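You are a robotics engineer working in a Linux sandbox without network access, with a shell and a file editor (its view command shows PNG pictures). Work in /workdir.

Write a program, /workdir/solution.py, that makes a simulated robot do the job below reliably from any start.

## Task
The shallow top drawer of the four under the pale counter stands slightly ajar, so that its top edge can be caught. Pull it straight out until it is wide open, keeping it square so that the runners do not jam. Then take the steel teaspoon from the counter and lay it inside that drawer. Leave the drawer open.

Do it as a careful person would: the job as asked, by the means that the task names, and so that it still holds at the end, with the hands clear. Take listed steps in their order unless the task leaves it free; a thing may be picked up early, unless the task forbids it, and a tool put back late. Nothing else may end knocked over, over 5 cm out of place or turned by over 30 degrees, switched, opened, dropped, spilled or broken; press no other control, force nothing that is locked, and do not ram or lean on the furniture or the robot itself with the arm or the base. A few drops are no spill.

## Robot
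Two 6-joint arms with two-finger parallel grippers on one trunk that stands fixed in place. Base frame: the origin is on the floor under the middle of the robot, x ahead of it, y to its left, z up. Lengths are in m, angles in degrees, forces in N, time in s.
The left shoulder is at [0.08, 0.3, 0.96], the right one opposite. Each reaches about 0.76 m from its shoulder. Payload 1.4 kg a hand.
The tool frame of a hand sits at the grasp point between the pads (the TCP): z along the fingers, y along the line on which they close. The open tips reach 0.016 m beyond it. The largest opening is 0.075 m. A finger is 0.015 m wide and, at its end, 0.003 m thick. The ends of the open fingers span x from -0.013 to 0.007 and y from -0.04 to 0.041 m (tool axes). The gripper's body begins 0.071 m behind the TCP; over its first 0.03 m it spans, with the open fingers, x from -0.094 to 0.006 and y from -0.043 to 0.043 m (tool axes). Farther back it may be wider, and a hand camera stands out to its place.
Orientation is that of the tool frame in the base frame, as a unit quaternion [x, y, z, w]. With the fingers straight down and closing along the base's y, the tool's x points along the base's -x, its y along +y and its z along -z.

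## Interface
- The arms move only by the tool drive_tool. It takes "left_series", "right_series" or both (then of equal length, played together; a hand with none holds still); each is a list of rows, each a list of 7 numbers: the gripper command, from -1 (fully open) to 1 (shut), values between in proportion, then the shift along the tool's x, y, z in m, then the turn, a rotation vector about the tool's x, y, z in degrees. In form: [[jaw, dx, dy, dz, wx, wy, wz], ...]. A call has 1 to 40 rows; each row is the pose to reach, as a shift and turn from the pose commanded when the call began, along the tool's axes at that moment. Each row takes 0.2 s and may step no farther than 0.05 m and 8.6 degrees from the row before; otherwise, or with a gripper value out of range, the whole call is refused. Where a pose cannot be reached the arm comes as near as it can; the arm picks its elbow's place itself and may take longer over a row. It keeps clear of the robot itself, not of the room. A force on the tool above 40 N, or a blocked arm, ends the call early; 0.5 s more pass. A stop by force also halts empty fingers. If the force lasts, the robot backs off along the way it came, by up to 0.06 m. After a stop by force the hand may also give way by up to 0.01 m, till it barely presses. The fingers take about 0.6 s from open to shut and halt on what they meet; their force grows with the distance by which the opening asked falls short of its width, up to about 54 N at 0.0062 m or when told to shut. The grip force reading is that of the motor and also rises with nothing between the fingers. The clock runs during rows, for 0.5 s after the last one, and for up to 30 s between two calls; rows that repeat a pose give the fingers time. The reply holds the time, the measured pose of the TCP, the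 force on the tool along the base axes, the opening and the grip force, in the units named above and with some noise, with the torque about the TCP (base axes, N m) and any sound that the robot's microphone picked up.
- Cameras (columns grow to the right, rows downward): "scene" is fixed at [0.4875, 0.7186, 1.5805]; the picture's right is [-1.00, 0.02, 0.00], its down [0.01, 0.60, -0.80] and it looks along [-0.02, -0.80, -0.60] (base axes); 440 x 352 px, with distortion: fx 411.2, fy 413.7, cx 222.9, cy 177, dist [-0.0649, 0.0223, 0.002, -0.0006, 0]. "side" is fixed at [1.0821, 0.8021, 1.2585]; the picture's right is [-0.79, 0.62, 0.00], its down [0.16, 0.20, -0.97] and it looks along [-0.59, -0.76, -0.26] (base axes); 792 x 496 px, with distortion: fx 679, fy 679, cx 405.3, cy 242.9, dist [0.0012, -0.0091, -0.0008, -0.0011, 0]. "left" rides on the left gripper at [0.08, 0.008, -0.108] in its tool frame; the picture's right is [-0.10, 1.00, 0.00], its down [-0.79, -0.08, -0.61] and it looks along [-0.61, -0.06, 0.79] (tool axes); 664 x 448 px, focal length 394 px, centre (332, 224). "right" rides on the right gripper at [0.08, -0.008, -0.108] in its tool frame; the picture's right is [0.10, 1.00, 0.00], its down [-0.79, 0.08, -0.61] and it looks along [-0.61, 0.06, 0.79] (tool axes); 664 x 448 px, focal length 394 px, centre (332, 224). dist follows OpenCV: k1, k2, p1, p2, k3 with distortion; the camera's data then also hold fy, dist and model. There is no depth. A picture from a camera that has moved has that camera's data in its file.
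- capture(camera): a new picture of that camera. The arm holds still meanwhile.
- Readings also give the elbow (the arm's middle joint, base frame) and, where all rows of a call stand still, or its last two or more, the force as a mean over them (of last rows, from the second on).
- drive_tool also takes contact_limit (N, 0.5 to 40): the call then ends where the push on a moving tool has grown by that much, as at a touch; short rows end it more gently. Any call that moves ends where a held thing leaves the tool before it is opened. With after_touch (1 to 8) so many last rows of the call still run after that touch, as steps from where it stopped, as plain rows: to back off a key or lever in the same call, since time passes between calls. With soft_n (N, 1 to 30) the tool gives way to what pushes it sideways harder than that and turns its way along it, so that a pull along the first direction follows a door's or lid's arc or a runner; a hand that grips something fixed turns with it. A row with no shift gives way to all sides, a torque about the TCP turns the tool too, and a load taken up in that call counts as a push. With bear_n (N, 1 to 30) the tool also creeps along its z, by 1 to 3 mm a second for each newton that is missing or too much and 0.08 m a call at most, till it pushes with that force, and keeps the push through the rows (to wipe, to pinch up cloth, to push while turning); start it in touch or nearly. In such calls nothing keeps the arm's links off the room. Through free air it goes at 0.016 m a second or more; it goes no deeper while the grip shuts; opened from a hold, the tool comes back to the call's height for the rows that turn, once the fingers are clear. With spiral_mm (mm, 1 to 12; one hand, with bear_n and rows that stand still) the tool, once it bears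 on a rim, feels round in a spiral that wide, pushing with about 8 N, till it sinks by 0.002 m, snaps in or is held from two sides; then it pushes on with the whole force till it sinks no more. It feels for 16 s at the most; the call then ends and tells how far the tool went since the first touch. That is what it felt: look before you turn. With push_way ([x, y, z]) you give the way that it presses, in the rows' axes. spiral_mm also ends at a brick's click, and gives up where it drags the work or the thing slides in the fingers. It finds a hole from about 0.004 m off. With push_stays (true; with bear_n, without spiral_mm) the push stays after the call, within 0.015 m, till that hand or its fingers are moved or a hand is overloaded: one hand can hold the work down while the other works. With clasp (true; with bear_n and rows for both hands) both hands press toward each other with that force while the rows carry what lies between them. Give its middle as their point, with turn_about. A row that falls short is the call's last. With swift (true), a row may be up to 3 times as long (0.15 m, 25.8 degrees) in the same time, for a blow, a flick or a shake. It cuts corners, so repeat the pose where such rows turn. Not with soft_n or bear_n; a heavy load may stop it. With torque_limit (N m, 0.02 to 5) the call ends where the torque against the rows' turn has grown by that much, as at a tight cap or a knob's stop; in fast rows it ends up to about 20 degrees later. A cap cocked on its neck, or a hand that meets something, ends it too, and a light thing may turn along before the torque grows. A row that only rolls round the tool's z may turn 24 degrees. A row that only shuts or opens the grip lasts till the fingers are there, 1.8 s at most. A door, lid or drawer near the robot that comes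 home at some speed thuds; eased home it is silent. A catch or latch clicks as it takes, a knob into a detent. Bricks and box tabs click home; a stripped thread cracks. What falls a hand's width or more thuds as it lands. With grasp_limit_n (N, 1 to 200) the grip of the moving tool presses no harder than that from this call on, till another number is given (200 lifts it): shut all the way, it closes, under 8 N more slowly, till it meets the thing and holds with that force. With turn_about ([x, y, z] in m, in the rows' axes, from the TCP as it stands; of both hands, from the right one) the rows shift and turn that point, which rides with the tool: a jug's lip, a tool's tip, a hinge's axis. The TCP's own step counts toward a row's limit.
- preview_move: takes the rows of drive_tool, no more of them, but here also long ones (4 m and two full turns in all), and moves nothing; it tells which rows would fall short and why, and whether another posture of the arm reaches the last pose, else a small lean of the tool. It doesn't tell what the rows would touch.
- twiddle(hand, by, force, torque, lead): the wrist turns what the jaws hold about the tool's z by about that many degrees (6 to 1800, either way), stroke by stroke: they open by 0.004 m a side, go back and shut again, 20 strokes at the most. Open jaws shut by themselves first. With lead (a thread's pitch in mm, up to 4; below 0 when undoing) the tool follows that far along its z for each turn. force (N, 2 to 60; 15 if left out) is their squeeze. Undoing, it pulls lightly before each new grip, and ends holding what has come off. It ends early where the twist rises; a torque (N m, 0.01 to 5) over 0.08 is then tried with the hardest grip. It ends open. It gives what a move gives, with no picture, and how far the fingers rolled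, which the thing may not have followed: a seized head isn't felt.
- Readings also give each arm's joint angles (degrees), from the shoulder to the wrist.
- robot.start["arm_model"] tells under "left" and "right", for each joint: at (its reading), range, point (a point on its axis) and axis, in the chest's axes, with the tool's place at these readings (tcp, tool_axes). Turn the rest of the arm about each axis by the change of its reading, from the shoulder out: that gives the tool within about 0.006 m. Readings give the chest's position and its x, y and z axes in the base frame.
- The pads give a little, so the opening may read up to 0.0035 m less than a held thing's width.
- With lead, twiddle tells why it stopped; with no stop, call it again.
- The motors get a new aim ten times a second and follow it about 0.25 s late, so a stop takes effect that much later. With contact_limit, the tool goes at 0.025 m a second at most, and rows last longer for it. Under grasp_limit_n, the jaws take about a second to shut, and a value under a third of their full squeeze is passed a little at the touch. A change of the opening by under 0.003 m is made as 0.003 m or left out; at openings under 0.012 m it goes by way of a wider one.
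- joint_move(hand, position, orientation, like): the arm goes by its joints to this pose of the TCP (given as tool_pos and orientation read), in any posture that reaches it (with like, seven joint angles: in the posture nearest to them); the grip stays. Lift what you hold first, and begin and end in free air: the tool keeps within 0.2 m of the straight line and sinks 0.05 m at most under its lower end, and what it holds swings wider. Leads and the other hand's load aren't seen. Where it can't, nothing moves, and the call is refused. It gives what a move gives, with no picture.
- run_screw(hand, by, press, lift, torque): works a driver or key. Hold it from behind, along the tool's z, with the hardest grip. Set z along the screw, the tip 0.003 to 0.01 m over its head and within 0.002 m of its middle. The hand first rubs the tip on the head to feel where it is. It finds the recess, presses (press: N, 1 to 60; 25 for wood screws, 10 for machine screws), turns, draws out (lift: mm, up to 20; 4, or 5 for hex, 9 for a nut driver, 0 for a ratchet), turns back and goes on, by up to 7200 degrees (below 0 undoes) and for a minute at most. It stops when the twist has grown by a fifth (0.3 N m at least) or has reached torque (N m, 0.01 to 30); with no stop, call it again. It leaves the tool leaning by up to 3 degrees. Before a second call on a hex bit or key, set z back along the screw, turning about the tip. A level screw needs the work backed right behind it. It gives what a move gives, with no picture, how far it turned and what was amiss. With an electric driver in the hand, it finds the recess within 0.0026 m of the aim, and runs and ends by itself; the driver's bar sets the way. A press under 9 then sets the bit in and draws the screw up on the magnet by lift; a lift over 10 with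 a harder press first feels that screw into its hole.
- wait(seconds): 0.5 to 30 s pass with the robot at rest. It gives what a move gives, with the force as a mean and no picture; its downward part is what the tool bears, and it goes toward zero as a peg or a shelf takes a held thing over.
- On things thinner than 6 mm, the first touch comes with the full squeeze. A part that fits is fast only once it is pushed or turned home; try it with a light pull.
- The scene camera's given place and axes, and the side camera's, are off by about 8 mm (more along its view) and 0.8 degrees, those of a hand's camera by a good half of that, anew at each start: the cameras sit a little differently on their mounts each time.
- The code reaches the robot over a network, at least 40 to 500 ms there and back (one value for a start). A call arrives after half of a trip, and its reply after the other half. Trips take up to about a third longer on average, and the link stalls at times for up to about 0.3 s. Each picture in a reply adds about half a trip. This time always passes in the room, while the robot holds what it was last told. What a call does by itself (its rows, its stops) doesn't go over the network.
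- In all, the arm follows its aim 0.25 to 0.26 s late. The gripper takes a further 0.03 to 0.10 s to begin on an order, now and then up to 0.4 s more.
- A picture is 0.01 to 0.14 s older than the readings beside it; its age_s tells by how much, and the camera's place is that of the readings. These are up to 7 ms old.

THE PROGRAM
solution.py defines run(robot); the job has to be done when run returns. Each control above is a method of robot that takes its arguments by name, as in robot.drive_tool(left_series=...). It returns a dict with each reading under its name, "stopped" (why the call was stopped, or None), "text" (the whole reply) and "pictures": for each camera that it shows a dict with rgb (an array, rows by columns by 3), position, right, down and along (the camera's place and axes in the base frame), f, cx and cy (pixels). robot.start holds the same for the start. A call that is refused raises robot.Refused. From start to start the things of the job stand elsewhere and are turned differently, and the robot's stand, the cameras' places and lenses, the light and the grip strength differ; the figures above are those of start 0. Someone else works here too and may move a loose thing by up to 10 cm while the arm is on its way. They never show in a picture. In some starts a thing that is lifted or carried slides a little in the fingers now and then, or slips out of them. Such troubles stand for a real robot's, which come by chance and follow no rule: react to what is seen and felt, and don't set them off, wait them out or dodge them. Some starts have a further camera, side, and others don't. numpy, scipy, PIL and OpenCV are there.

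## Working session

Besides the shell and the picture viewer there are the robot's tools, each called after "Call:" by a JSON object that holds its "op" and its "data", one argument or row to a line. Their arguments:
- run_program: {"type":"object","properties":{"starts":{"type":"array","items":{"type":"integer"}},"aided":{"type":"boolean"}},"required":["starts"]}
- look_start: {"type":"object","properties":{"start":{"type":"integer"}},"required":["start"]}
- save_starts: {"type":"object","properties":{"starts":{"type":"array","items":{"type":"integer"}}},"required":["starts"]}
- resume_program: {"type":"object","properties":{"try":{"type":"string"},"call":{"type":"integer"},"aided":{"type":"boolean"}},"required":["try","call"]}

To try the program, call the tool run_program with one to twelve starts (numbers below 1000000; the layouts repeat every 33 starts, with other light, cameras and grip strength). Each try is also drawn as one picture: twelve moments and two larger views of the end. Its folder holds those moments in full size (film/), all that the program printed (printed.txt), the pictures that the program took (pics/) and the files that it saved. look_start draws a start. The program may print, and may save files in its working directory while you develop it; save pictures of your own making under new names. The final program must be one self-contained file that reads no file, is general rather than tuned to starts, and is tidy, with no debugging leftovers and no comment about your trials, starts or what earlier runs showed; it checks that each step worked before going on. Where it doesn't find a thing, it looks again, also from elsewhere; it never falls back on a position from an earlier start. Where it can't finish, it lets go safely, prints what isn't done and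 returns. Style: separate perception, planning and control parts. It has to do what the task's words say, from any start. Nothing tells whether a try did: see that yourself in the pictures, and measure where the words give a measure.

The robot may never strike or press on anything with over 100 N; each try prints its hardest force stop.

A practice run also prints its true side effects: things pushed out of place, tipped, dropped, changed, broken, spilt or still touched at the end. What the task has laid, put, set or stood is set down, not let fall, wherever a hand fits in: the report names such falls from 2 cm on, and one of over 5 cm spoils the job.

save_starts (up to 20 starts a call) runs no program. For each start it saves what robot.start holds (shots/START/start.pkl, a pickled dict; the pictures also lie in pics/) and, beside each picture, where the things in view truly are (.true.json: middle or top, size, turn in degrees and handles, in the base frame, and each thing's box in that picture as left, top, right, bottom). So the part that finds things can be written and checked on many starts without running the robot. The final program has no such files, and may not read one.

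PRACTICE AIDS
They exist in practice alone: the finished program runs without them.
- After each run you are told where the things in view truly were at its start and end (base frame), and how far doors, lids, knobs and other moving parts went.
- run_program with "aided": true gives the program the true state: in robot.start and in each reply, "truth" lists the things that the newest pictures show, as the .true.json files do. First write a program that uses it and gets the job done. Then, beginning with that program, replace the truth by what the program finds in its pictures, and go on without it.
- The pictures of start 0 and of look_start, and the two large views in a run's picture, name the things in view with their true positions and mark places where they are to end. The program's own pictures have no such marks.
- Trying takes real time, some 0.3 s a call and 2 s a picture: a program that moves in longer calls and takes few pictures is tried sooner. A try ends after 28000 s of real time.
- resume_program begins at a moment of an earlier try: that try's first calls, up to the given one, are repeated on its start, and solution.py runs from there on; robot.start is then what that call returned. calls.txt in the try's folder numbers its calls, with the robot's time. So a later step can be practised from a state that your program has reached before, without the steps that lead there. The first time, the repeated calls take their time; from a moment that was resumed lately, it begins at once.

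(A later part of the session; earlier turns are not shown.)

```bash
cd /workdir && cat src/f_things.py src/c_hand.py src/d_cabinet.py
```

```text
class Spoon:
    """The shape of the teaspoon. Its frame lies on the surface under its middle, with x toward the bowl."""

    LENGTH = 0.14
    HANDLE = np.array([[-0.068, 0.0035, 0.0035], [-0.058, 0.0046, 0.002], [-0.04, 0.0045, 0.004],
                       [-0.02, 0.0036, 0.008], [0.0, 0.0027, 0.012], [0.02, 0.0025, 0.0135]])
    BOWL, BOWL_RADII = np.array([0.047, 0.0, 0.012]), np.array([0.0235, 0.0145, 0.0])
    FACE_UP, FACE_DOWN = Pose(), Pose([0.0, 0.0, 0.0135], turn([0, 1, 0], 2.3) @ turn([1, 0, 0], 180.0))
    FACES = (FACE_UP, FACE_DOWN)

    @classmethod
    def outline(cls):
        rim = heading(np.linspace(-160.0, 160.0, 24))
        rows = [Outline.row(cls.BOWL + rim * cls.BOWL_RADII, np.cross(UP, rim) * cls.BOWL_RADII, rim, False, "bowl")]
        for side in (-1, 1):
            edge = cls.HANDLE * [1, side, 1]
            rows += [Outline.line(a, b, 3, [0, side, 0], part="handle") for a, b in zip(edge, edge[1:])]
        rows.append(Outline.line([-0.07, -0.002, 0.004], [-0.07, 0.002, 0.004], 2, [-1, 0, 0], part="handle"))
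        return Outline(rows)


class SpoonSighting:
    """The spoon's outline fitted to a picture, starting from a guess of its pose."""

    SPREAD = np.array([0.004, 0.004, 0.002, 0.05, 0.02, 0.04])

    def __init__(self, picture, camera, guess, face, doubt=1.0):
        def place(points, x):
            return (camera.inverse() @ guess @ Pose().nudged(x) @ face).to_world(points)

        self.picture = picture
        self.fit = Fit(picture, Spoon.outline(), place, self.SPREAD * [doubt, doubt, 1, 1, 1, doubt])
        self.fit.search((int(5 * doubt), 3, 2), int(400 * doubt)).refine((3, 2, 2))
        fitted = guess @ Pose().nudged(self.fit.x)
        self.pose = Pose([*fitted.p[:2], guess.p[2]], turn(UP, azimuth(fitted.R[:, 0])))
        self.edges = self.fit.evidence(*self.fit.normals(self.fit.x), 3)
        self.match = self.edges.sum() / max(self.fit.visible.sum(), 20)

    def probe(self, image, points):
        """An image's values at points of the spoon's frame, and which of these are in sight."""
        pixels = self.picture.project(self.fit.place(points, self.fit.x))
        return self.picture.sample(image, pixels), self.picture.shows(pixels)

    def likeness(self):
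        """The log-odds that this is the spoon: edges all round it, a glinting bowl, plain surroundings,
        and the same surface on both sides of the handle."""
        outline, visible = self.fit.outline, self.fit.visible
        handle = outline.part == "handle"
        if min(visible.mean(), visible[~handle].mean()) < 0.7:
            return -np.inf
        sections = np.split(np.arange(len(visible)), [6, 12, 18, 24, 31, 39, 46])
        weakest = np.sort([self.edges[s][visible[s]].mean() for s in sections if visible[s].sum() > 2])[:2].mean()
        inside = np.concatenate([heading(np.arange(0.0, 360.0, 15.0)) * size for size in (0.3, 0.55, 0.8)])
        bowl, shown = self.probe(self.picture.log.mean(2), Spoon.BOWL + inside * Spoon.BOWL_RADII)
        glint = min(np.ptp(np.percentile(bowl[shown], [8, 92])), 0.8)
        around, shown = self.probe(self.picture.texture(1.2, 0.15), outline.points * [1, 1, 0.5] + 0.018 * outline.outward)
        clutter = around[shown].sum() / max(shown.sum(), 1)
        beside = outline.points[handle & (outline.outward[:, 1] > 0)] + [0.0, 0.004, 0.0]
        (left, left_shown), (right, right_shown) = (self.probe(self.picture.log, beside * [1, s, 1]) for s in (1, -1))
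        shown = left_shown & right_shown
        step = np.abs(left - right).mean(1).clip(max=0.3)[shown].sum() / max(shown.sum(), 1)
        return 14 * weakest + 8 * self.edges[handle & visible].mean() + 5 * glint - 110 * clutter - 16 * step - 6.5


def resting_places(camera, picture, opening):
    """A grid of the points on the counter and on the drawer's floor that a picture shows from near."""
    step = 0.004
    counter = grid(np.arange(-0.3, 0.04, step), np.arange(Cabinet.FREE_END, 0.8, step), [Cabinet.TOP])
    drawer = grid(np.arange(-0.1, opening + Cabinet.INNER_FRONT, step),
                  np.arange(-Cabinet.INNER_HALF, Cabinet.INNER_HALF, step), [Cabinet.FLOOR])
    points = np.r_[np.stack(counter, 1), np.stack(drawer, 1)]
    sight = camera.p - points
    pixels_per_metre = picture.f * sight[:, 2] / (sight ** 2).sum(1)
    points = points[picture.shows(picture.project(camera.to_local(points))) & (pixels_per_metre > 400)]
    return points[~Cabinet.hides(points, camera.p, opening)]


def support(picture, camera, outline, poses, blur):
    """For each pose of an outline: the sum of its edge evidence, and how many of its points are in sight."""
    fit, sums = Fit(picture, outline, lambda points, batch: batch.to_world(points), []), []
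    for batch in (camera.inverse() @ poses).batches():
        pixels, normals = fit.normals(batch)
        sums.append([fit.evidence(pixels, normals, blur).sum(1), picture.shows(pixels).sum(1)])
    return np.concatenate(sums, 1)


def search_spoon(picture, camera, opening):
    """Tries the spoon with its bowl on each glinting spot. Returns the likeliest pose and its log-odds."""
    spots = resting_places(camera, picture, opening)
    if len(spots) == 0:
        return None, -np.inf
    glint = cv2.GaussianBlur(picture.texture(0.1, 0.25), (0, 0), 1.5)

    def mean_glint(radius):
        ring = spots[:, None] + Spoon.BOWL[2] * UP + radius * heading(np.arange(0.0, 360.0, 45.0))
        return picture.sample(glint, picture.project(camera.to_local(ring))).mean(1)

    spots = spots[np.argsort(mean_glint(0.032) - (mean_glint(0.006) + mean_glint(0.013)) / 2)[:400]]
    which, yaw = grid(np.arange(len(spots)), np.arange(0.0, 360.0, 5.0))
    poses = Pose(spots[which] - Spoon.BOWL[0] * heading(yaw), turn(UP, yaw))
    score = np.max([support(picture, camera, Spoon.outline(), poses @ face, 5)[0] for face in Spoon.FACES], 0)
    score[(poses.p[:, 2] > Cabinet.WALL_TOP) & (poses.p[:, 0] > 0.02)] = -np.inf
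    found = []
    for _ in range(8):
        guess = poses[score.argmax()]
        found += [SpoonSighting(picture, camera, guess, face) for face in Spoon.FACES]
        score[np.linalg.norm(poses.p - guess.p, axis=1) < 0.025] = -np.inf
    seen = max(found, key=SpoonSighting.likeness)
    return seen.pose, seen.likeness()


def track_spoon(picture, camera, expected):
    """The spoon's pose if a close picture shows it about where it is expected, else None."""
    seen = max((SpoonSighting(picture, camera, expected, face, 1.6) for face in Spoon.FACES), key=lambda s: s.match)
    return seen.pose if seen.match > 0.45 and alike(seen.pose, expected) else None


def alike(one, other):
    """Whether two poses of the spoon are the same, as far as pictures tell."""
    way = one.way_to(other)
    return np.linalg.norm(way[:3]) < 0.018 and abs(way[5]) < np.radians(15.0)


class Clues:
    """Weighs against each other what several pictures took for the spoon."""

    def __init__(self):
        self.poses, self.odds = [], []

    def add(self, pose, odds):
        self.poses.append(pose)
        self.odds.append(odds)

    def verdict(self, leniency):
        """The spoon's pose if earlier pictures bear the newest out, else None. Each picture beyond
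        the second adds the leniency to their log-odds."""
        newest = len(self.odds) - 1
        if self.odds[newest] < -3.0:
            return None
        agree = [i for i, odds in enumerate(self.odds) if odds >= -3.0 and alike(self.poses[i], self.poses[newest])]
        totals = np.cumsum(sorted((self.odds[i] + leniency for i in agree), reverse=True))[1:] - 2 * leniency
        if not (totals > 2.0).any():
            return None
        return self.poses[max(agree, key=lambda i: self.odds[i] + 3.0 * (i == newest))]

    def lead(self, count):
        """The point that the last few pictures make most worth another look, or None."""
        faded = np.array(self.odds[-count:]) - 2.0 * np.arange(count)[::-1]
        return self.poses[-count:][faded.argmax()].p if faded.max() > -1.5 else None


class Mugs:
    """Gathers from several pictures where mugs stand on the counter."""

    RADIUS, HEIGHT = 0.039, 0.095
    HANDLE = np.array([[0.046, 0.0, 0.08], [0.061, 0.0, 0.079], [0.072, 0.0, 0.062], [0.07, 0.0, 0.042],
                       [0.058, 0.0, 0.025], [0.044, 0.0, 0.018]])
    YAWS = np.arange(0.0, 360.0, 10.0)

    def __init__(self):
        self.spots = np.stack(grid(np.arange(-0.36, -0.03, 0.004), np.arange(-0.28, 0.7, 0.004), [Cabinet.TOP]), 1)
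        self.votes = np.zeros((2, len(self.spots)))
        self.handle_votes = np.zeros((len(self.spots), 2, len(self.YAWS)), np.float32)

    @classmethod
    def outline(cls):
        """A mug's body as seen from the direction of x."""
        rim, foot = heading(np.arange(0.0, 360.0, 15.0)), heading(np.linspace(-55.0, 55.0, 8))
        rows = [Outline.row(cls.RADIUS * rim + cls.HEIGHT * UP, np.cross(UP, rim), rim, False, "rim"),
                Outline.row(0.037 * foot + 0.002 * UP, np.cross(UP, foot), foot, False, "foot")]
        for side in heading(np.array([-84.0, 84.0])):
            rows.append(Outline.line(cls.RADIUS * side + 0.012 * UP, cls.RADIUS * side + cls.HEIGHT * UP, 10, side))
        return Outline(rows)

    def add(self, picture, camera):
        facing = Pose(self.spots, turn(UP, azimuth(camera.p - self.spots)))
        self.votes += support(picture, camera, self.outline(), facing, 5)
        handle = Outline([Outline.line(a, b, 3) for a, b in zip(self.HANDLE, self.HANDLE[1:])])
        for spot in self.spots[self.found()]:
            in_front = np.abs(wrap(self.YAWS - azimuth(camera.p - spot))) < 125
            votes = support(picture, camera, handle, Pose(spot, turn(UP, self.YAWS)), 9) * in_front
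            self.handle_votes[np.linalg.norm(self.spots - spot, axis=1) < 0.03] += votes

    def found(self):
        """The indices of the spots on which mugs stand."""
        score, found = self.votes[0] / (self.votes[1] + 30), []
        while score.max() > 0.33:
            found.append(score.argmax())
            score[np.linalg.norm(self.spots - self.spots[found[-1]], axis=1) < 0.09] = 0.0
        return found

    def columns(self):
        """Upright cylinders (x, y, radius) round each mug's body and handle."""
        columns = []
        for index in self.found():
            spot, (evidence, count) = self.spots[index], self.handle_votes[index]
            handle = spot + 0.058 * heading(self.YAWS[(evidence / (count + 25)).argmax()])
            columns += [[*spot[:2], self.RADIUS], [*handle[:2], 0.02]]
        return columns


class Gripper:
    """The shape of a gripper in its tool frame. The fingers' y is counted from the pad outward."""

    WIDEST, PINCH_POINT = 0.075, np.array([0.0, 0.0, 0.011])
    OUTER_EDGE = np.array([[0.0064, 0.0023, 0.0153], [0.0064, 0.0071, -0.0118], [0.0064, 0.0203, -0.044]])
    INNER_EDGE = np.array([[0.0054, 0.0002, 0.0164], [-0.006, 0.0002, 0.0172],
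                           [-0.0261, 0.0002, -0.009], [-0.0391, 0.0002, -0.03]])
    ROOT = np.array([[0.006, 0.0235, -0.06], [0.006, 0.0, -0.07], [-0.06, 0.0, -0.06]])
    HEEL = np.array([[-0.06, 0.0, -0.045], [-0.093, 0.0, -0.05], [-0.093, 0.018, -0.05], [-0.093, 0.018, -0.065]])
    RAIL = np.array([[0.003, -0.1, -0.059], [0.003, 0.1, -0.059]])
    WRIST = np.array([[-0.044, 0.0, z, 0.036] for z in (-0.125, -0.17, -0.21)] + [[-0.11, 0.0, -0.175, 0.042]])
    CAMERA = np.array([[0.04, 0.0, -0.122, 0.01], [0.0885, 0.0, -0.119, 0.017]])
    LENS = np.array([0.08, 0.0, -0.108])

    @classmethod
    def finger(cls, points, opening, side):
        return (points + [0.0, opening / 2, 0.0]) * [1, side, 1]

    @classmethod
    def fingertips(cls, opening):
        """Spheres (x, y, z, radius) on the fingers' ends."""
        corners = np.r_[cls.OUTER_EDGE[:1], cls.INNER_EDGE[1:2]]
        return np.c_[np.concatenate([cls.finger(corners, opening, side) for side in (-1, 1)]), np.zeros(4)]

    @classmethod
    def spheres(cls, opening):
        """Spheres that cover the rest of the fingers, the gripper's body, the wrist and the camera."""
        corners = np.r_[cls.OUTER_EDGE[1:], cls.INNER_EDGE[2:], cls.ROOT, cls.HEEL]
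        fingers = np.concatenate([cls.finger(corners, opening, side) for side in (-1, 1)])
        body = np.stack(grid([-0.08, -0.045, -0.008], [-0.04, 0.0, 0.04], [-0.085], [0.016]), 1)
        return np.r_[np.c_[fingers, np.zeros(len(fingers))], body, cls.WRIST, cls.CAMERA]

    @classmethod
    def outline(cls, opening):
        rows = []
        for side in (-1, 1):
            outer, inner = (cls.finger(edge, opening, side) for edge in (cls.OUTER_EDGE, cls.INNER_EDGE))
            rows += [Outline.line(a, b, 10, [0, side, 0], True) for a, b in zip(outer, outer[1:])]
            rows += [Outline.line(a, b, n, [0, -side, 0], True) for a, b, n in zip(inner, inner[1:], (4, 10, 8))]
            rows.append(Outline.line(outer[0], inner[0], 2, [0, 0, 1], True))
        return Outline(rows)


class HandCamera:
    """Where a camera really sits on its gripper, measured on the fingers that it sees."""

    SPREAD = np.array([0.005, 0.005, 0.009, 0.008, 0.008, 0.008])

    def __init__(self, picture, tool):
        self.nominal = tool.inverse() @ picture.camera
        self.mount, self.share = self.nominal, 0.0

    def calibrate(self, picture, opening):
        to_camera = self.nominal.inverse()
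        fit = Fit(picture, Gripper.outline(opening), lambda points, x: to_camera.nudged(x).to_world(points),
                  self.SPREAD).search(tries=1000).refine()
        if fit.share() > max(self.share, 0.5):
            self.mount, self.share = to_camera.nudged(fit.x).inverse(), fit.share()

    def mask(self, picture, opening):
        """Marks the pixels that the gripper hides."""
        hidden = np.zeros(picture.open.shape, np.uint8)
        corners = np.r_[Gripper.OUTER_EDGE, Gripper.INNER_EDGE, Gripper.ROOT]
        for side in (-1, 1):
            pixels = picture.project(self.mount.to_local(Gripper.finger(corners, opening, side)))
            cv2.fillConvexPoly(hidden, cv2.convexHull(np.int32(pixels)), 1)
        rail = picture.project(self.mount.to_local(Gripper.RAIL))
        cv2.fillConvexPoly(hidden, np.int32(np.r_[rail, rail[::-1] + [0, 1000]]), 1)
        picture.hide(cv2.dilate(hidden, cv2.getStructuringElement(cv2.MORPH_ELLIPSE, (11, 11))) > 0)


class Cabinet:
    """The shape of the drawer unit. Its frame lies on the floor under the counter's edge, in the middle
    of the drawers: x is the way they slide out, y runs along the counter, z is up."""

    TOP, SLAB_BOTTOM, EDGE, FREE_END, DEPTH = 0.910, 0.8815, 0.0014, -0.3136, 0.6
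    BAR_HEIGHTS, BAR_HALF, BAR_RADIUS, POST = (0.805, 0.6583, 0.5114, 0.3858), 0.0998, 0.0056, 0.0804
    FACE, FRONT_BACK, FRONT_HALF, FRONT_BOTTOM, FRONT_TOP = -0.0386, -0.0568, 0.2918, 0.7333, 0.8771
    GAPS = (0.585, 0.438)
    INNER_FRONT, INNER_HALF, WALL, WALL_TOP, FLOOR = -0.066, 0.2444, 0.0118, 0.8483, 0.7697
    TRAVEL = 0.475

    @classmethod
    def boxes(cls, opening):
        """Solid parts as (low corner, high corner)."""
        outer = cls.INNER_HALF + cls.WALL
        inner_front = opening + cls.INNER_FRONT
        return np.array([
            [[-cls.DEPTH, cls.FREE_END, cls.SLAB_BOTTOM], [cls.EDGE, 1.2, cls.TOP]],
            [[-cls.DEPTH, -cls.FRONT_HALF, 0.0], [cls.FACE, 1.2, cls.FRONT_BOTTOM]],
            [[-cls.DEPTH, cls.FRONT_HALF, 0.0], [cls.FACE, 1.2, cls.SLAB_BOTTOM]],
            [[opening + cls.FRONT_BACK, -cls.FRONT_HALF, cls.FRONT_BOTTOM],
             [opening + cls.FACE, cls.FRONT_HALF, cls.FRONT_TOP]],
            [[-cls.DEPTH, -outer, cls.FLOOR - cls.WALL], [inner_front, outer, cls.FLOOR]],
            [[-cls.DEPTH, -outer, cls.FLOOR], [inner_front, -cls.INNER_HALF, cls.WALL_TOP]],
            [[-cls.DEPTH, cls.INNER_HALF, cls.FLOOR], [inner_front, outer, cls.WALL_TOP]]])

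    @classmethod
    def hides(cls, points, eye, opening):
        """Which points cannot be seen from the eye."""
        low, high = (cls.boxes(opening) + [[0.001], [-0.001]]).transpose(1, 0, 2)
        way = (eye - points)[:, None] + 1e-12
        a, b = (low - points[:, None]) / way, (high - points[:, None]) / way
        enter, leave = np.minimum(a, b).max(2).clip(0), np.maximum(a, b).min(2).clip(max=1)
        return (enter < leave).any(1)

    @staticmethod
    def rod(a, b, radius, count, eye, part):
        """Both flanks of a dark rod."""
        a, b = np.array(a, float), np.array(b, float)
        side = unit(np.cross(b - a, a - eye))
        return [Outline.line(a + s * radius * side, b + s * radius * side, count, s * side, True, part) for s in (-1, 1)]

    @classmethod
    def handle(cls, x, z, count, eye, part):
        rows = cls.rod([x, -cls.BAR_HALF, z], [x, cls.BAR_HALF, z], cls.BAR_RADIUS, count, eye, part)
        away = unit(([x, 0, z] - eye) * [1, 0, 1])
        side = np.cross([0, 1, 0], away)
        for s in (-1, 1):
            end = [x, s * cls.BAR_HALF, z] + cls.BAR_RADIUS * away * np.sign(s * eye[1] - cls.BAR_HALF)
            rows.append(Outline.line(end - 0.002 * side, end + 0.002 * side, 2, [0, s, 0], True, part))
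            rows += cls.rod([x + cls.FACE, s * cls.POST, z], [x - 0.012, s * cls.POST, z], 0.0045, 2, eye, part)
        return rows

    @classmethod
    def outline(cls, eye, opening):
        """What is seen from the eye. The parts "handle", "front" and "box" move with the drawer."""
        line, half = Outline.line, cls.FRONT_HALF
        rows = cls.handle(opening, cls.BAR_HEIGHTS[0], 16, eye, "handle")
        for z in cls.BAR_HEIGHTS[1:]:
            rows += cls.handle(0.0, z, 8, eye, "lower")
        for z in cls.GAPS:
            rows += cls.rod([cls.FACE, -half, z], [cls.FACE, half, z], 0.002, 8, eye, "gap")
        rows += cls.rod([cls.FACE, half + 0.002, 0.3], [cls.FACE, half + 0.002, 0.73], 0.002, 8, eye, "gap")
        for z in (cls.TOP, cls.SLAB_BOTTOM):
            rows.append(line([cls.EDGE, cls.FREE_END, z], [cls.EDGE, 0.6, z], 40, part="slab"))
        rows.append(line([cls.EDGE, cls.FREE_END, cls.TOP], [-0.4, cls.FREE_END, cls.TOP], 12, part="slab"))
        face, back = opening + cls.FACE, opening + cls.FRONT_BACK
        for x, z in ((face, cls.FRONT_TOP), (face, cls.FRONT_BOTTOM), (back, cls.FRONT_TOP)):
            rows.append(line([x, -half, z], [x, half, z], 20, part="front"))
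        for s in (-1, 1):
            rows.append(line([face, s * half, cls.FRONT_BOTTOM], [face, s * half, cls.FRONT_TOP], 6, [0, s, 0], part="front"))
            for y in (cls.INNER_HALF, cls.INNER_HALF + cls.WALL):
                rows.append(line([-0.1, s * y, cls.WALL_TOP], [back, s * y, cls.WALL_TOP], 12, part="wall"))
            rows.append(line([-0.1, s * cls.INNER_HALF, cls.FLOOR], [back, s * cls.INNER_HALF, cls.FLOOR], 12, part="wall"))
        outline = Outline(rows)
        return outline.only(~cls.hides(outline.points, eye, opening))
```

```bash
cd /workdir && cat src/a_geom.py src/b_edges.py
```

```text
import contextlib

import cv2
import numpy as np
from scipy.ndimage import map_coordinates
from scipy.spatial.transform import Rotation

UP = np.array([0.0, 0.0, 1.0])
HANDS = ("left", "right")


# ======================================================================
# Geometry
# ======================================================================

def unit(v):
    v = np.asarray(v, float)
    return v / np.linalg.norm(v, axis=-1, keepdims=True)


def turn(axis, degrees):
    """Rotation matrix about an axis; a stack of them for an array of angles."""
    return Rotation.from_rotvec(np.multiply.outer(np.radians(degrees), unit(axis))).as_matrix()


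def heading(degrees):
    a = np.radians(degrees)
    return np.stack([np.cos(a), np.sin(a), np.zeros_like(a)], -1)


def azimuth(v):
    return np.degrees(np.arctan2(v[..., 1], v[..., 0]))


def wrap(degrees):
    return (degrees + 180.0) % 360.0 - 180.0


def grid(*axes):
    return [a.ravel() for a in np.meshgrid(*axes, indexing="ij")]


def tool_axes(toward, tilt, bank=0.0, roll=0.0):
    """Tool orientation: fingers down, then raised by `tilt` toward an azimuth,
    banked about that azimuth and rolled about the fingers."""
    down = np.diag([-1.0, 1.0, -1.0])
    return turn(UP, toward) @ turn([1, 0, 0], bank) @ turn([0, -1, 0], tilt) @ down @ turn(UP, roll)


class Pose:
    """A rigid placement (position p, rotation matrix R), or a stack of them."""

    def __init__(self, p=(0.0, 0.0, 0.0), R=np.eye(3)):
        p, R = np.asarray(p, float), np.asarray(R, float)
        stack = np.broadcast_shapes(p.shape[:-1], R.shape[:-2])
        self.p, self.R = np.broadcast_to(p, stack + (3,)).copy(), np.broadcast_to(R, stack + (3, 3)).copy()

    def __getitem__(self, index):
        return Pose(self.p[index], self.R[index])

    def batches(self, size=500):
        return (self[first:first + size] for first in range(0, max(len(self.p), 1), size))

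    def __matmul__(self, other):
        return Pose(self.p + (self.R @ other.p[..., None])[..., 0], self.R @ other.R)

    def inverse(self):
        return Pose(R=self.R.swapaxes(-1, -2)) @ Pose(-self.p)

    def to_world(self, points):
        return np.asarray(points, float) @ self.R.swapaxes(-1, -2) + (self.p[:, None] if self.p.ndim > 1 else self.p)

    def to_local(self, points):
        return self.inverse().to_world(points)

    def shifted(self, by):
        return Pose(self.p + by, self.R)

    def backed_off(self, by):
        return self.shifted(-by * self.R[..., 2])

    def nudged(self, x):
        """Shifted by x[:3] and turned about its own origin by the rotation vector x[3:6]."""
        return Pose(self.p + x[..., :3], Rotation.from_rotvec(x[..., 3:6]).as_matrix() @ self.R)

    def way_to(self, other):
        """The nudge that turns this pose into the other."""
        rotation = Rotation.from_matrix(other.R @ self.R.swapaxes(-1, -2))
        return np.concatenate([other.p - self.p, rotation.as_rotvec()], -1)

    def line_to(self, other, count=20):
        return self.nudged(np.outer(np.linspace(0, 1, count), self.way_to(other)))


class Kinematics:
    """Forward and closed-form inverse kinematics of one arm, from the robot's arm model."""

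    LIVE = [0, 1, 3, 4, 5, 6]
    UPRIGHT = np.array([0.0, 0.0, 90.0, 0.0, 90.0, 0.0])

    def __init__(self, model, chest):
        self.at = np.array(model["at"], float)[self.LIVE]
        self.range = np.array(model["range"], float)[self.LIVE]
        self.points = chest.to_world(np.array(model["point"], float)[self.LIVE])
        self.axes = unit(np.array(model["axis"], float)[self.LIVE] @ chest.R.T)
        self.tool = chest @ Pose(model["tcp"], Rotation.from_matrix(np.transpose(model["tool_axes"])).as_matrix())
        links = self.links(self.UPRIGHT)
        points = np.array([link.to_world(point) for link, point in zip(links, self.points)])
        axes = np.array([link.R @ axis for link, axis in zip(links, self.axes)])
        wrist = np.array([points[4, 0], points[0, 1], points[5, 2]])
        self.upright, self.base = self.forward(self.UPRIGHT), points[0]
        self.signs = np.sign([axes[0, 2], axes[4, 2], axes[5, 0]])
        self.wrist_in_tool = self.upright.to_local(wrist)
        planar = [complex(p[0] - self.base[0], p[2]) for p in (points[1], points[2], points[3], wrist)]
        self.shoulder = planar[0]
        self.upper_arm, self.forearm, self.knuckle = np.diff(planar)

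    def links(self, q):
        """How far each link has moved from where the model shows it."""
        links = [Pose()]
        for point, axis, angle in zip(self.points, self.axes, (q - self.at).T):
            R = turn(axis, angle)
            links.append(links[-1] @ Pose(point - R @ point, R))
        return links[1:]

    def forward(self, q):
        return self.links(q)[-1] @ self.tool

    def inverse(self, pose):
        """Elbow-up joint angles, and by how many mm the arm could stretch further."""
        wrist = pose.p + pose.R @ self.wrist_in_tool
        radial = wrist - self.base
        yaw = azimuth(radial)
        M = turn(UP, -yaw) @ pose.R @ self.upright.R.T
        pitch = np.arctan2(-M[..., 2, 0], M[..., 0, 0])
        swing = np.degrees(np.arcsin(np.clip(M[..., 1, 0], -1, 1)))
        roll = np.degrees(np.arctan2(-M[..., 1, 2], M[..., 1, 1]))
        span = np.hypot(radial[..., 0], radial[..., 1]) + 1j * wrist[..., 2] - self.shoulder
        span = span - self.knuckle * np.exp(-1j * pitch)
        a, b = abs(self.upper_arm), abs(self.forearm)
        bend = np.arccos(np.clip((abs(span) ** 2 - a * a - b * b) / (2 * a * b), -1, 1))
        lift = np.angle(self.upper_arm) - np.angle(span) + np.angle(a + b * np.exp(-1j * bend))
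        elbow = bend + np.angle(self.forearm / self.upper_arm)
        q = self.UPRIGHT + np.stack([self.signs[0] * yaw, np.degrees(lift), np.degrees(elbow),
                                     wrap(np.degrees(pitch - lift - elbow)),
                                     self.signs[1] * swing, self.signs[2] * roll], -1)
        return q, (a + b - abs(span)) * 1000.0

    def slack(self, q):
        """How far joint angles are from a joint's end (degrees) or from a straight elbow (mm)."""
        a, b = abs(self.upper_arm), abs(self.forearm)
        bend = np.radians(q[..., 2] - self.UPRIGHT[2]) - np.angle(self.forearm / self.upper_arm)
        stretch = np.sign(bend) * (a + b - abs(a + b * np.exp(1j * bend))) * 1000.0
        return np.minimum(np.minimum(q - self.range[:, 0], self.range[:, 1] - q).min(-1) - 4.0, stretch - 2.0)


# ======================================================================
# Perception: fitting outlines of known shapes to pictures
# ======================================================================

class Picture:
    """A hand-camera picture, prepared for finding edges in it."""

    SECTORS, CONTRAST = 16, 0.015

    def __init__(self, data):
        self.f, self.centre = float(data["f"]), np.array([data["cx"], data["cy"]]) - 0.5
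        axes = Rotation.from_matrix(np.c_[data["right"], data["down"], data["along"]]).as_matrix()
        self.camera = Pose(data["position"], axes)
        rgb = np.asarray(data["rgb"], np.float32)
        self.log = cv2.GaussianBlur(np.log(rgb + 0.12 * np.median(rgb) + 1.0), (0, 0), 0.7)
        self.open = np.ones(rgb.shape[:2], bool)
        self.edges, self.widened = self.find_edges(), {}

    def project(self, points):
        """Pixels of points given in the camera's frame."""
        return points[..., :2] / np.maximum(points[..., 2:], 0.01) * self.f + self.centre

    def rays(self, pixels):
        flat = (np.asarray(pixels, float) - self.centre) / self.f
        return np.concatenate([flat, np.ones_like(flat[..., :1])], -1)

    def shows(self, pixels):
        x, y = np.rint(np.moveaxis(pixels, -1, 0)).astype(int)
        h, w = self.open.shape
        return (x >= 3) & (y >= 3) & (x < w - 3) & (y < h - 3) & self.open[y.clip(0, h - 1), x.clip(0, w - 1)]

    def sample(self, image, pixels):
        if image.ndim == 3:
            return np.stack([self.sample(colour, pixels) for colour in cv2.split(image)], -1)
        return map_coordinates(image, [pixels[..., 1], pixels[..., 0]], order=1, mode="nearest")

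    def texture(self, blur, most):
        """How much the brightness varies round each pixel."""
        grey = cv2.GaussianBlur(self.log.mean(2), (0, 0), blur)
        return np.minimum(cv2.morphologyEx(grey, cv2.MORPH_GRADIENT, np.ones((3, 3))), most)

    def find_edges(self):
        """Per direction, 0..255: first how much it brightens that way, then how much it changes at all."""
        smooth = cv2.GaussianBlur(self.log, (0, 0), 1.0)
        gx, gy = (cv2.Sobel(smooth, cv2.CV_32F, *d) / 8 for d in ((1, 0), (0, 1)))
        mean, maps = np.full((1, 3), 1 / 3), []
        for c, s, _ in np.float32(heading(np.arange(self.SECTORS // 2) * 360 / self.SECTORS)):
            along = gx * c + gy * s
            rise, change = cv2.transform(along, mean), cv2.transform(np.abs(along), mean)
            strength = np.maximum([rise, -rise, change] - 1.5 * cv2.transform(np.abs(gy * c - gx * s), mean), 0) ** 2
            maps.append(np.uint8(255 * strength / (strength + self.CONTRAST ** 2)))
        return np.concatenate(np.stack(maps, 1))

    def edges_within(self, blur):
        """The edge maps, widened by so many pixels, and the mean of each."""
        if blur not in self.widened:
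            self.widened = dict(list(self.widened.items())[-2:])
            disc = cv2.getStructuringElement(cv2.MORPH_ELLIPSE, (blur | 1, blur | 1))
            wide = np.stack([cv2.GaussianBlur(cv2.dilate(m * self.open, disc), (0, 0), blur / 2.5) for m in self.edges])
            self.widened[blur] = wide, wide.mean((1, 2), where=self.open)
        return self.widened[blur]

    def hide(self, hidden):
        self.open, self.widened = ~hidden, {}


class Outline:
    """Points on a shape's visible edges, each with a tangent, an outward direction,
    whether the inside is known to be the darker side, and a part label."""

    def __init__(self, rows):
        columns = [np.concatenate(c) for c in zip(*rows)]
        self.points, self.tangents, self.outward, self.dark, self.part = columns

    def only(self, keep):
        return Outline([[c[keep] for c in (self.points, self.tangents, self.outward, self.dark, self.part)]])

    @staticmethod
    def row(points, tangents, outward, dark, part):
        points = np.atleast_2d(points)
        n = len(points)
        return (points, np.broadcast_to(unit(tangents), (n, 3)), np.broadcast_to(outward, (n, 3)),
                np.full(n, dark), np.full(n, part, object))

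    @staticmethod
    def line(a, b, count, outward=UP, dark=False, part=""):
        a, b = np.array(a, float), np.array(b, float)
        return Outline.row(a + np.outer((np.arange(count) + 0.5) / count, b - a), b - a, outward, dark, part)


class Fit:
    """Finds the parameters x, normally spread about zero by `spread`, for which an outline lies on a
    picture's edges. place(points, x) gives the points in the camera's frame, also for a stack of x."""

    def __init__(self, picture, outline, place, spread):
        self.picture, self.outline, self.place, self.spread = picture, outline, place, np.asarray(spread, float)
        self.x = np.zeros(len(self.spread))
        self.matched = self.visible = np.zeros(len(outline.points), bool)
        self.covariance = np.diag(self.spread ** 2)

    def pixels(self, x, lean=0.0):
        return self.picture.project(self.place(self.outline.points + lean, x))

    def normals(self, x):
        here, ahead, beside = (self.pixels(x, 1e-4 * d) for d in (0.0, self.outline.tangents, self.outline.outward))
        n = unit((ahead - here + 1e-12)[..., ::-1] * [1, -1])
        return here, n * np.where((n * (beside - here)).sum(-1, keepdims=True) < 0, -1.0, 1.0)

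    def evidence(self, pixels, normals, blur):
        """For each point, how much of an edge with that normal there is near that pixel."""
        (maps, means), sectors = self.picture.edges_within(blur), self.picture.SECTORS
        sector = np.rint(azimuth(normals) / 360 * sectors).astype(int) % sectors
        layer = np.where(self.outline.dark, sector, sectors + sector % (sectors // 2))
        col, row = np.rint(np.moveaxis(pixels, -1, 0)).astype(int)
        found = maps[layer, row.clip(0, maps.shape[1] - 1), col.clip(0, maps.shape[2] - 1)]
        return (found - means[layer]) / 255 * self.picture.shows(pixels)

    def search(self, blurs=(12, 7, 4, 2), tries=3000, weight=60.0):
        """Annealed random search, from coarse to fine."""
        rng = np.random.default_rng(0)
        xs = self.x + rng.standard_normal((2 * tries, len(self.x))) * self.spread
        for blur in np.repeat(blurs, 2).tolist():
            normals = self.normals(self.x)[1]
            evidence = np.concatenate([self.evidence(self.pixels(batch), normals, blur).mean(1)
                                       for batch in np.array_split(xs, len(xs) // 250)])
            best = xs[np.argsort(0.5 * ((xs / self.spread) ** 2).sum(1) - weight * evidence)[:tries // 40]]
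            self.x = best[0]
            a, b, c = best[rng.integers(len(best), size=(3, tries))]
            jitter = rng.standard_normal(a.shape) * self.spread * blur / 150
            xs = np.r_[best, a + (b - c) * rng.uniform(0, 0.6, (tries, 1)) + jitter]
        return self

    def offsets(self, here, normals, reach):
        """Distance along each normal to the likeliest edge, and whether there is one."""
        steps = np.arange(-reach - 2, reach + 3)
        sideways = normals[:, ::-1] * [1, -1]
        px = (here[:, None, None] + steps[:, None, None] * normals[:, None, None]
              + np.arange(-2, 3)[:, None] * sideways[:, None, None])
        profile = self.picture.sample(self.picture.log, px).mean(2)
        slope = (profile[:, 2:] - profile[:, :-2]) / 2
        strength = np.where(self.outline.dark[:, None], slope.mean(2), np.abs(slope).mean(2))
        left, mid, right = strength[:, :-2], strength[:, 1:-1], strength[:, 2:]
        merit = np.sqrt(np.maximum(mid, 0)) * (mid >= left) * (mid >= right) / (1 + (steps[2:-2] / reach) ** 2)
        at = np.arange(len(here)), merit.argmax(1)
        fine = (right[at] - left[at]) / np.maximum(2 * (2 * mid[at] - left[at] - right[at]), 1e-9)
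        return steps[2:-2][at[1]] + fine.clip(-0.5, 0.5), merit[at] ** 2 > self.picture.CONTRAST * 0.7

    def refine(self, reaches=(5, 4, 3, 2, 2), noise=1.5):
        """Robust Gauss-Newton steps that pull the outline onto the nearest edges."""
        for reach in reaches:
            here, normals = self.normals(self.x)
            offsets, found = self.offsets(here, normals, reach)
            self.visible = self.picture.shows(here)
            J = ((self.pixels(self.x + np.diag(self.spread) * 1e-3) - here) * normals).sum(2).T * 1e3
            step = np.zeros(len(self.x))
            for _ in range(5):
                miss = offsets - J @ step
                weights = found * self.visible / (1 + (miss / (0.4 * reach)) ** 2) ** 2 / noise ** 2
                information = (J.T * weights) @ J + np.eye(len(step))
                step = np.linalg.solve(information, J.T @ (weights * offsets) - self.x / self.spread)
            self.x = self.x + step * self.spread
        self.matched = found & self.visible & (np.abs(miss) < 1.3)
        self.covariance = np.linalg.inv(information) * np.outer(self.spread, self.spread)
        return self

    def share(self, part=None):
        """The share of the visible outline (or of one part of it) that lies on edges."""
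        chosen = self.visible if part is None else self.visible & (self.outline.part == part)
        return (self.matched & chosen).sum() / max(chosen.sum(), 4)
```

```bash
cd /workdir && cat src/e_site.py src/y_dev.py hook_drop.py lib.py t37.py t43.py t38.py
```

```text
class View:
    """A picture, with the joint angles at which it was taken and the camera's place on the hand."""

    def __init__(self, hand, picture, joints, mount):
        self.hand, self.picture, self.joints, self.mount = hand, picture, joints, mount


class Sighting:
    """The cabinet's outline fitted to a view. It gives the tool's pose in the cabinet's frame and the
    drawer's opening, starting from a guess of both and the 7 x 7 covariance of that guess."""

    def __init__(self, view, tool, opening, covariance):
        self.view, self.guess, self.guessed_opening = view, tool, opening
        self.root = np.linalg.cholesky(covariance)
        self.fit = self.aim(np.zeros(7)).search().refine()
        self.fit = self.aim(self.fit.x).refine((3, 2, 2))
        self.tool, self.opening = self.decode(self.fit.x)
        self.covariance = self.root @ self.fit.covariance @ self.root.T
        self.share, self.count = self.fit.share(), self.fit.matched.sum()

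    def decode(self, x):
        change = self.root @ x
        return self.guess.nudged(change), self.guessed_opening + change[6]

    def aim(self, x):
        tool, opening = self.decode(x)
        camera, picture = tool @ self.view.mount, self.view.picture
        outline = Cabinet.outline(camera.p, opening)
        outside = (np.abs(picture.project(camera.to_local(outline.points)) - picture.centre) - picture.centre).max(1)
        outline = outline.only(outside <= max(outside.min(), 40))
        slides = np.isin(outline.part, ("handle", "front"))[:, None] * [1.0, 0.0, 0.0]
        guess, root, mount, unslid = self.guess, self.root, self.view.mount, self.guessed_opening - opening

        def place(points, x):
            change = x @ root.T
            return (guess.nudged(change) @ mount).to_local(points + slides * (unslid + change[..., 6, None, None]))

        fit = Fit(picture, outline, place, np.ones(7))
        fit.x = x
        return fit


def dark_strokes(picture):
    """The two end pixels of each thin, dark, straight stroke, longest first."""
    grey = picture.log.mean(2)
    depth = cv2.morphologyEx(grey, cv2.MORPH_BLACKHAT, cv2.getStructuringElement(cv2.MORPH_ELLIPSE, (21, 21)))
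    dark = cv2.morphologyEx(np.uint8((depth > 0.35) & picture.open), cv2.MORPH_OPEN, np.ones((3, 3)))
    count, labels = cv2.connectedComponents(dark)
    strokes = []
    for label in range(1, count):
        pixels = np.argwhere(labels == label)[:, ::-1].astype(np.float32)
        if len(pixels) > 100:
            along, centre = cv2.fitLine(pixels, cv2.DIST_L1, 0, 0.01, 0.01).reshape(2, 2)
            reach = (pixels - centre) @ along
            if np.ptp(reach) ** 2 > 5 * len(pixels):
                strokes.append((np.ptp(reach), centre + np.outer([reach.min(), reach.max()], along)))
    return [ends for _, ends in sorted(strokes, key=lambda stroke: -stroke[0])]


def search_cabinet(view, tool):
    """Takes each dark stroke for one of the bar handles, until the whole cabinet fits the picture."""
    camera, ajar = tool @ view.mount, 0.04
    guesses = []
    for ends in dark_strokes(view.picture)[:8]:
        rays = view.picture.rays(ends) @ camera.R.T
        if rays[:, 2].max() > -0.1:
            continue
        rays /= -rays[:, 2:]
        drop = 2 * Cabinet.BAR_HALF / np.linalg.norm(rays[0] - rays[1])
        middle = camera.p + drop * rays.mean(0)
        out = unit(np.cross(rays[0] - rays[1], UP))
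        axes = turn(UP, azimuth(out * np.sign(out @ (camera.p - middle))))
        for level, z in enumerate(Cabinet.BAR_HEIGHTS):
            bar = np.array([ajar * (level == 0), 0.0, z])
            misfit = abs(middle[2] - z) / drop
            if misfit < 0.3:
                guesses.append((misfit + 0.1 * level, bar, Pose(middle - axes @ bar, axes).inverse() @ tool))
    for _, bar, guess in sorted(guesses, key=lambda g: g[0])[:6]:
        about_bar = np.diag([0.012] * 3 + [0.07] * 3 + [0.025])
        about_bar[:3, 3:6] = 0.07 * np.cross(np.eye(3), guess.p - bar).T
        seen = Sighting(view, guess, ajar, about_bar @ about_bar.T)
        if seen.share > 0.75 and seen.count > 100 and seen.fit.share("handle") > 0.6 and seen.opening > -0.01:
            return seen
    return None


class Site:
    """Where the cabinet stands, how far its drawer is out, and how each arm's readings err:
    one Kalman state, which every sighting of the cabinet refines."""

    ARM = {"left": slice(4, 19), "right": slice(19, 34)}
    ARM_SPREAD = np.r_[1.5, 2.0, 3.0, 3.0, 3.0, 3.0, [0.02] * 3, [0.002] * 3, [0.006] * 3]
    SPREAD = np.r_[0.05, 0.05, 8.0, 0.05, ARM_SPREAD, ARM_SPREAD]
    UNMODELLED = np.diag(np.r_[[0.0015] * 3, [0.004] * 3, 0.0005] ** 2)
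    WORKING_POSTURES = np.array([[0.0, 25.0, 95.0, 60.0, 90.0, 0.0], [0.0, 60.0, 60.0, 20.0, 90.0, 0.0]])

    def __init__(self, kinematics):
        self.kinematics = kinematics
        self.x = np.zeros(len(self.SPREAD))
        information = np.diag(self.SPREAD ** -2.0)
        for hand in HANDS:
            for q in self.WORKING_POSTURES:
                tip = self.jacobian(hand, q)[:3, self.ARM[hand]] / 0.01
                information[self.ARM[hand], self.ARM[hand]] += tip.T @ tip
        self.covariance = np.linalg.inv(information)

    @property
    def opening(self):
        return self.x[3]

    @staticmethod
    def cabinet(x):
        return Pose([x[0], x[1], 0.0], turn(UP, x[2]))

    def shoulder(self, hand):
        return self.cabinet(self.x).to_local(self.kinematics[hand].base)

    def tool(self, hand, q, x=None):
        """The tool's true pose, in the cabinet's frame, at these joint readings."""
        x = self.x if x is None else x
        error = x[self.ARM[hand]]
        flange = self.kinematics[hand].forward(q + error[:6]).shifted(error[6:9])
        return self.cabinet(x).inverse() @ flange @ Pose().nudged(error[9:])

    def joints(self, hand, tool):
        """The joint readings that bring the tool to a true pose, and their slack (below 0: out of reach)."""
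        error = self.x[self.ARM[hand]]
        flange = self.cabinet(self.x) @ tool @ Pose().nudged(error[9:]).inverse()
        q, spare = self.kinematics[hand].inverse(flange.shifted(-error[6:9]))
        q = q - error[:6]
        return q, np.minimum(spare, self.kinematics[hand].slack(q))

    def camera(self, view):
        return self.tool(view.hand, view.joints) @ view.mount

    def jacobian(self, hand, q):
        here = self.tool(hand, q)
        H = np.zeros((7, len(self.x)))
        for i in np.r_[0:3, self.ARM[hand]]:
            step = np.eye(len(self.x))[i] * self.SPREAD[i] * 1e-3
            H[:6, i] = here.way_to(self.tool(hand, q, self.x + step)) / step[i]
        H[6, 3] = 1.0
        return H

    def begin(self, seen):
        """Sets the cabinet where a first sighting puts it."""
        read = self.kinematics[seen.view.hand].forward(seen.view.joints)
        yaw = azimuth((read.R @ seen.tool.R.T)[:, 0])
        self.x[:4] = *(read.p - turn(UP, yaw) @ seen.tool.p)[:2], yaw, seen.opening
        self.absorb(seen)

    def absorb(self, seen):
        hand, q, prior = seen.view.hand, seen.view.joints, self.x
        for _ in range(3):
            H = self.jacobian(hand, q)
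            miss = np.r_[self.tool(hand, q).way_to(seen.tool), seen.opening - self.opening] + H @ (self.x - prior)
            expected = H @ self.covariance @ H.T + self.UNMODELLED
            gain = self.covariance @ H.T @ np.linalg.inv(expected)
            self.x = prior + gain @ miss
        self.covariance -= gain @ (expected - seen.covariance) @ gain.T

    def observe(self, view):
        """Refines the state with a view. Returns the sighting, or None where the cabinet was not recognised."""
        H = self.jacobian(view.hand, view.joints)
        expected = H @ self.covariance @ H.T + self.UNMODELLED
        seen = Sighting(view, self.tool(view.hand, view.joints), self.opening, expected)
        if seen.share < 0.55 or seen.count < 20:
            return None
        self.absorb(seen)
        return seen

    def drawer_moved(self, by, doubt):
        self.x[3] += by
        self.covariance[3, 3] += doubt ** 2


import pickle,time,traceback
np.set_printoptions(precision=4,suppress=True,linewidth=170)
LOG=[];S=[];TAG=['']
def note(*a): print(*a)
def say(*a): S.append(' '.join(str(x) for x in a));note('##',*a)
class Spy:
    def __init__(s,robot): s.robot,s.start,s.Refused=robot,robot.start,robot.Refused; s.job=None
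    def capture(s,camera):
        s.pending=s.robot.capture(camera=camera);return s.pending
    def drive_tool(s,**kw):
        r=s.robot.drive_tool(**kw);s.t=r['t']
        h='left' if 'left_series' in kw else 'right';rows=kw[h+'_series']
        extra={k:v for k,v in r.items() if not(k.startswith(('left_','right_','chest','stops so')) or k in('text','t','truth','pictures','stopped') or 'joints allow' in k)}
        P=s.job.arms[h].kinematics.inverse(Pose(r[h+'_tool_pos'],Rotation.from_quat(r[h+'_orientation']).as_matrix()))[0]
        note(' ',h[0],'t',r['t'],'n',len(rows),'at',s.job.site.tool(h,P).p.round(4),'q',P.round(),'F',r[h+'_ft_force'],'op',r[h+'_opening'],r[h+'_grasp_force'],r['stopped'] or '',extra or '')
        if r['stopped'] or extra: say('!',TAG[0],r['t'],(r['stopped'] or '')[:90],str(extra)[:110])
        return r
    def __getattr__(s,k): return getattr(s.robot,k)
_look=Arm.look
def look(arm):
    v=_look(arm);r=arm.robot.pending
    LOG.append(dict(hand=arm.hand,pic=r['pictures'][arm.hand],truth=r.get('truth') or [],q=v.joints,opening=arm.opening,mount=(v.mount.p,v.mount.R),x=arm.site.x.copy(),P=arm.site.covariance.copy(),tag=TAG[0]))
    return v
Arm.look=look
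_obs=Site.observe
def observe(site,view):
    before=site.tool(view.hand,view.joints);seen=_obs(site,view)
    if seen is None: note('  look',len(LOG)-1,TAG[0],'none')
    else:
        w=before.way_to(seen.tool);note('  look',len(LOG)-1,TAG[0],'innov',(w[:3]*1e3).round(1),np.degrees(w[3:]).round(1),'share',round(seen.share,2),seen.count,'open',round(site.opening,4))
    LOG[-1].update(x=site.x.copy(),P=site.covariance.copy())
    return seen
Site.observe=observe
def fmt(v):
    if isinstance(v,Pose): return f"({v.p[0]:.3f},{v.p[1]:.3f},{v.p[2]:.2f},{azimuth(v.R[:,0]):.0f})"
    if isinstance(v,Grasp): return f"{v.hand[0]} {fmt(v.stance)} {v.ahead:.3f}"
    if isinstance(v,(tuple,list)): return ' '.join(fmt(a) for a in v)
    if isinstance(v,np.ndarray): return '['+' '.join(f'{a:.3g}' for a in v.ravel())+']'
    return f'{v:.1f}' if isinstance(v,(float,np.floating)) else str(v)
def trace(cls,name,out=say,static=False,extra=None):
    f=getattr(cls,name) if cls else globals()[name]
    def g(*a,**k):
        old=TAG[0]
        if cls is Job: TAG[0]=name
        r=f(*a,**k);TAG[0]=old
        if out: out(name,len(LOG)-1,fmt(r),extra(*a) if extra else '')
        return r
    if cls: setattr(cls,name,staticmethod(g) if static else g)
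    else: globals()[name]=g
for n in('find_cabinet','calibrate_arms','sight_spoon'): trace(Job,n,None)
trace(Job,'pull_drawer',extra=lambda j,*a:f'{j.site.opening:.4f} goal {j.planner.wide_open():.4f}')
trace(Job,'measure_drawer',extra=lambda j:f'{j.site.opening:.4f} +-{j.site.covariance[3,3]**.5:.4f}')
trace(Job,'find_spoon',extra=lambda j,*a:'mugs '+fmt(np.array(j.planner.columns)[::2,:2].round(2)))
trace(Job,'approach',extra=lambda j,*a:fmt(j.grasp));trace(Job,'pinch',extra=lambda j,arm,d:arm.opening);trace(Job,'carry',extra=lambda j,arm,pl:fmt(pl))
trace(None,'search_spoon',note);trace(None,'track_spoon',note)
_do=Job.do
def do(job):
    try: _do(job)
    except Stuck as e: say('STUCK',e);raise
    except Exception: say(traceback.format_exc()[-900:]);raise
Job.do=do
_init=Job.__init__
def init(job,robot): robot.job=job;_init(job,robot)
Job.__init__=init
_run=run
def run(robot):
    spy=Spy(robot)
    try: _run(spy)
    except Exception: say(traceback.format_exc()[-900:])
    finally:
        with open('log.pkl','wb') as f: pickle.dump(LOG,f)
        print(' '*2500);print('\n'.join(S));import resource;print('MB',resource.getrusage(0).ru_maxrss>>10,'t',spy.t,'looks',len(LOG),'todo',spy.job.to_do)

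_carry=Job.carry;DROPPED=[]
def carry(job,arm,placed):
    if DROPPED: return _carry(job,arm,placed)
    DROPPED.append(1);rng=np.random.default_rng(int(abs(arm.pose.p[1])*1e7))
    path=job.planner.carry(job.grasp,placed);mid=job.site.tool(arm.hand,path).p
    s=np.r_[0,np.cumsum(np.linalg.norm(np.diff(mid,axis=0),axis=1))];cross=s[np.argmax(mid[:,0]>0.0)]
    k=max(2,int(np.searchsorted(s,cross+rng.uniform(-.09,.06))))
    arm.follow(path[:k],pace=.02);say('DROP at',fmt(arm.pose.to_world(Gripper.PINCH_POINT)))
    arm.grip(0.015);arm.grip(0.0)
    return False
Job.carry=carry
import glob
for f in sorted(glob.glob('src/[a-w]_*.py'))+['dbg.py']: exec(compile(open(f).read(),f,'exec'))
def true_things(s):
    T={}
    for f in glob.glob(f'shots/{s%33}/pics/*.true.json'):
        for t in json.load(open(f))['things']: T[t['name']]=t
    return T
def true_cabinet(s):
    return Pose((np.array(true_things(s)['top tea counter drawer']['handles'][0])-heading(135.)*.05)*[1,1,0],turn(UP,135))
def load_run(run):
    s=int(run.rstrip('/').split('start')[-1]);d=start(s%33)
    K={h:Kinematics(d['arm_model'][h],Pose(d['chest position'])) for h in HANDS}
    return s,pickle.load(open(run+'/log.pkl','rb')),Site(K)
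def view_of(l,site=None):
    p=Picture(l['pic']);c=HandCamera(p,Pose());c.mount=Pose(*l['mount']);c.mask(p,l['opening'])
    if site: site.x,site.covariance=l['x'].copy(),l['P'].copy()
    return View(l['hand'],p,l['q'],c.mount)
def spoon_views(pattern,tags=('over','hover','above','laid')):
    for run in sorted(os.path.dirname(f) for f in glob.glob(pattern+'/log.pkl')):
        s,L,site=load_run(run);C=true_cabinet(s);last=None
        for i,l in enumerate(L):
            t=[t for t in l['truth'] if t['name']=='teaspoon']
            if t: last=t[0]
            if l['tag'] in tags:
                v=view_of(l,site);cam=site.camera(v)
                sp=None
                if last:
                    c=C.to_local(last['centre']);sp=Pose([c[0],c[1],.91 if c[2]>.88 else Cabinet.FLOOR],turn(UP,last['yaw']-135))
                yield (dict(run=run,s=s,i=i,tag=l['tag'],view=v,cam=cam,spoon=sp,listed=bool(t),tilt=last and last['tilt'],opening=site.opening,truth=l['truth'],C=C))
exec(open('lib.py').read())
# crops of the spoon in all views after a given index
rows=[]
for run,first in eval(sys.argv[1]):
    s,L,site=load_run('runs/'+run);C=true_cabinet(s);ims=[];last=None
    for i,l in enumerate(L):
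        t=[t for t in l['truth'] if t['name']=='teaspoon']
        if i<first or not t: continue
        t=t[0];c=C.to_local(t['centre'])
        if last is None or np.linalg.norm(c-last)>.002: print(run,i,c.round(3),wrap(t['yaw']-135),t['tilt'],t.get('size'));last=c
        v=view_of(l,site);cam=site.camera(v);px=v.picture.project(cam.to_local(c))
        if not v.picture.shows(px) or len(ims)>=8: continue
        rgb=l['pic']['rgb'];im=cv2.getRectSubPix(np.ascontiguousarray(rgb[...,::-1]),(200,200),tuple(map(float,px)))
        im=np.uint8(np.clip(im*(130./np.median(im)),0,255));p,o=search_spoon(v.picture,cam,site.opening)
        cv2.putText(im,f"{s}.{i} {o:.1f} {'hit' if p is not None and np.linalg.norm(p.p[:2]-c[:2])<.02 else 'miss'}",(3,14),0,.5,(0,0,255));ims.append(im)
    rows.append(np.concatenate(ims+[np.zeros((200,200,3),np.uint8)]*(8-len(ims)),1))
cv2.imwrite('v/a.png',np.concatenate(rows))
exec(open('lib.py').read())
ims=[]
for run,i in eval(sys.argv[1]):
    s,L,site=load_run('runs/'+run);l=L[i];v=view_of(l,site);cam=site.camera(v);p,o=search_spoon(v.picture,cam,site.opening)
    rgb=l['pic']['rgb'][...,::-1];im=np.ascontiguousarray(np.uint8(np.clip(rgb*(125./np.median(rgb)),0,255)))
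    for q in v.picture.project(cam.to_local(p.to_world(Spoon.outline().points))): cv2.circle(im,tuple(np.int32(q)),1,(0,0,255),-1)
    cv2.putText(im,f"{s}.{i} {o:.1f}",(3,18),0,.7,(0,0,255),2);ims.append(cv2.resize(im,None,fx=.8,fy=.8,interpolation=cv2.INTER_AREA))
cv2.imwrite('v/a.png',np.concatenate([np.concatenate(ims[i:i+3],1) for i in range(0,len(ims),3)]))
exec(open('lib.py').read())
for run,i,h,qs in [('013_start127',17,'left',[([39,75,34,28,96,1],[0.0453,0.1524,0.8048])]),('013_start127',25,'left',[([39,73,39,23,97,2],[0.0427,0.1497,0.7989])]),('013_start127',29,'left',[([39,74,39,22,98,2],[0.0434,0.1512,0.7861])]),('013_start140',17,'left',[([27,72,35,49,64,-37],[0.0684,0.1499,0.8008])]),('013_start143',89,'right',[([22,50,74,37,130,31],[0.0348,0.2469,0.8216])])]:
    s,L,site=load_run('runs/'+run);site.x=L[i]['x'];P=Planner(site)
    for q,p in qs:
        T=Pose(p,site.tool(h,np.array(q,float)).R);S=np.r_[Gripper.spheres(.05),Gripper.fingertips(.05)]
        d=P.distance(T.to_world(S[:,:3]))-S[:,3];k=np.argsort(d)[:3]
        print(run,[(S[j].round(3).tolist(),round(d[j],4)) for j in k])
        y=np.linspace(0,.35,71)
        for z in (Cabinet.TOP,Cabinet.SLAB_BOTTOM):
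            e=T.to_local(np.c_[0*y+Cabinet.EDGE,y,0*y+z]);print('   edge in tool',[e[np.abs(e[:,1]-v).argmin()].round(3).tolist() for v in(-.045,0,.045)])
```

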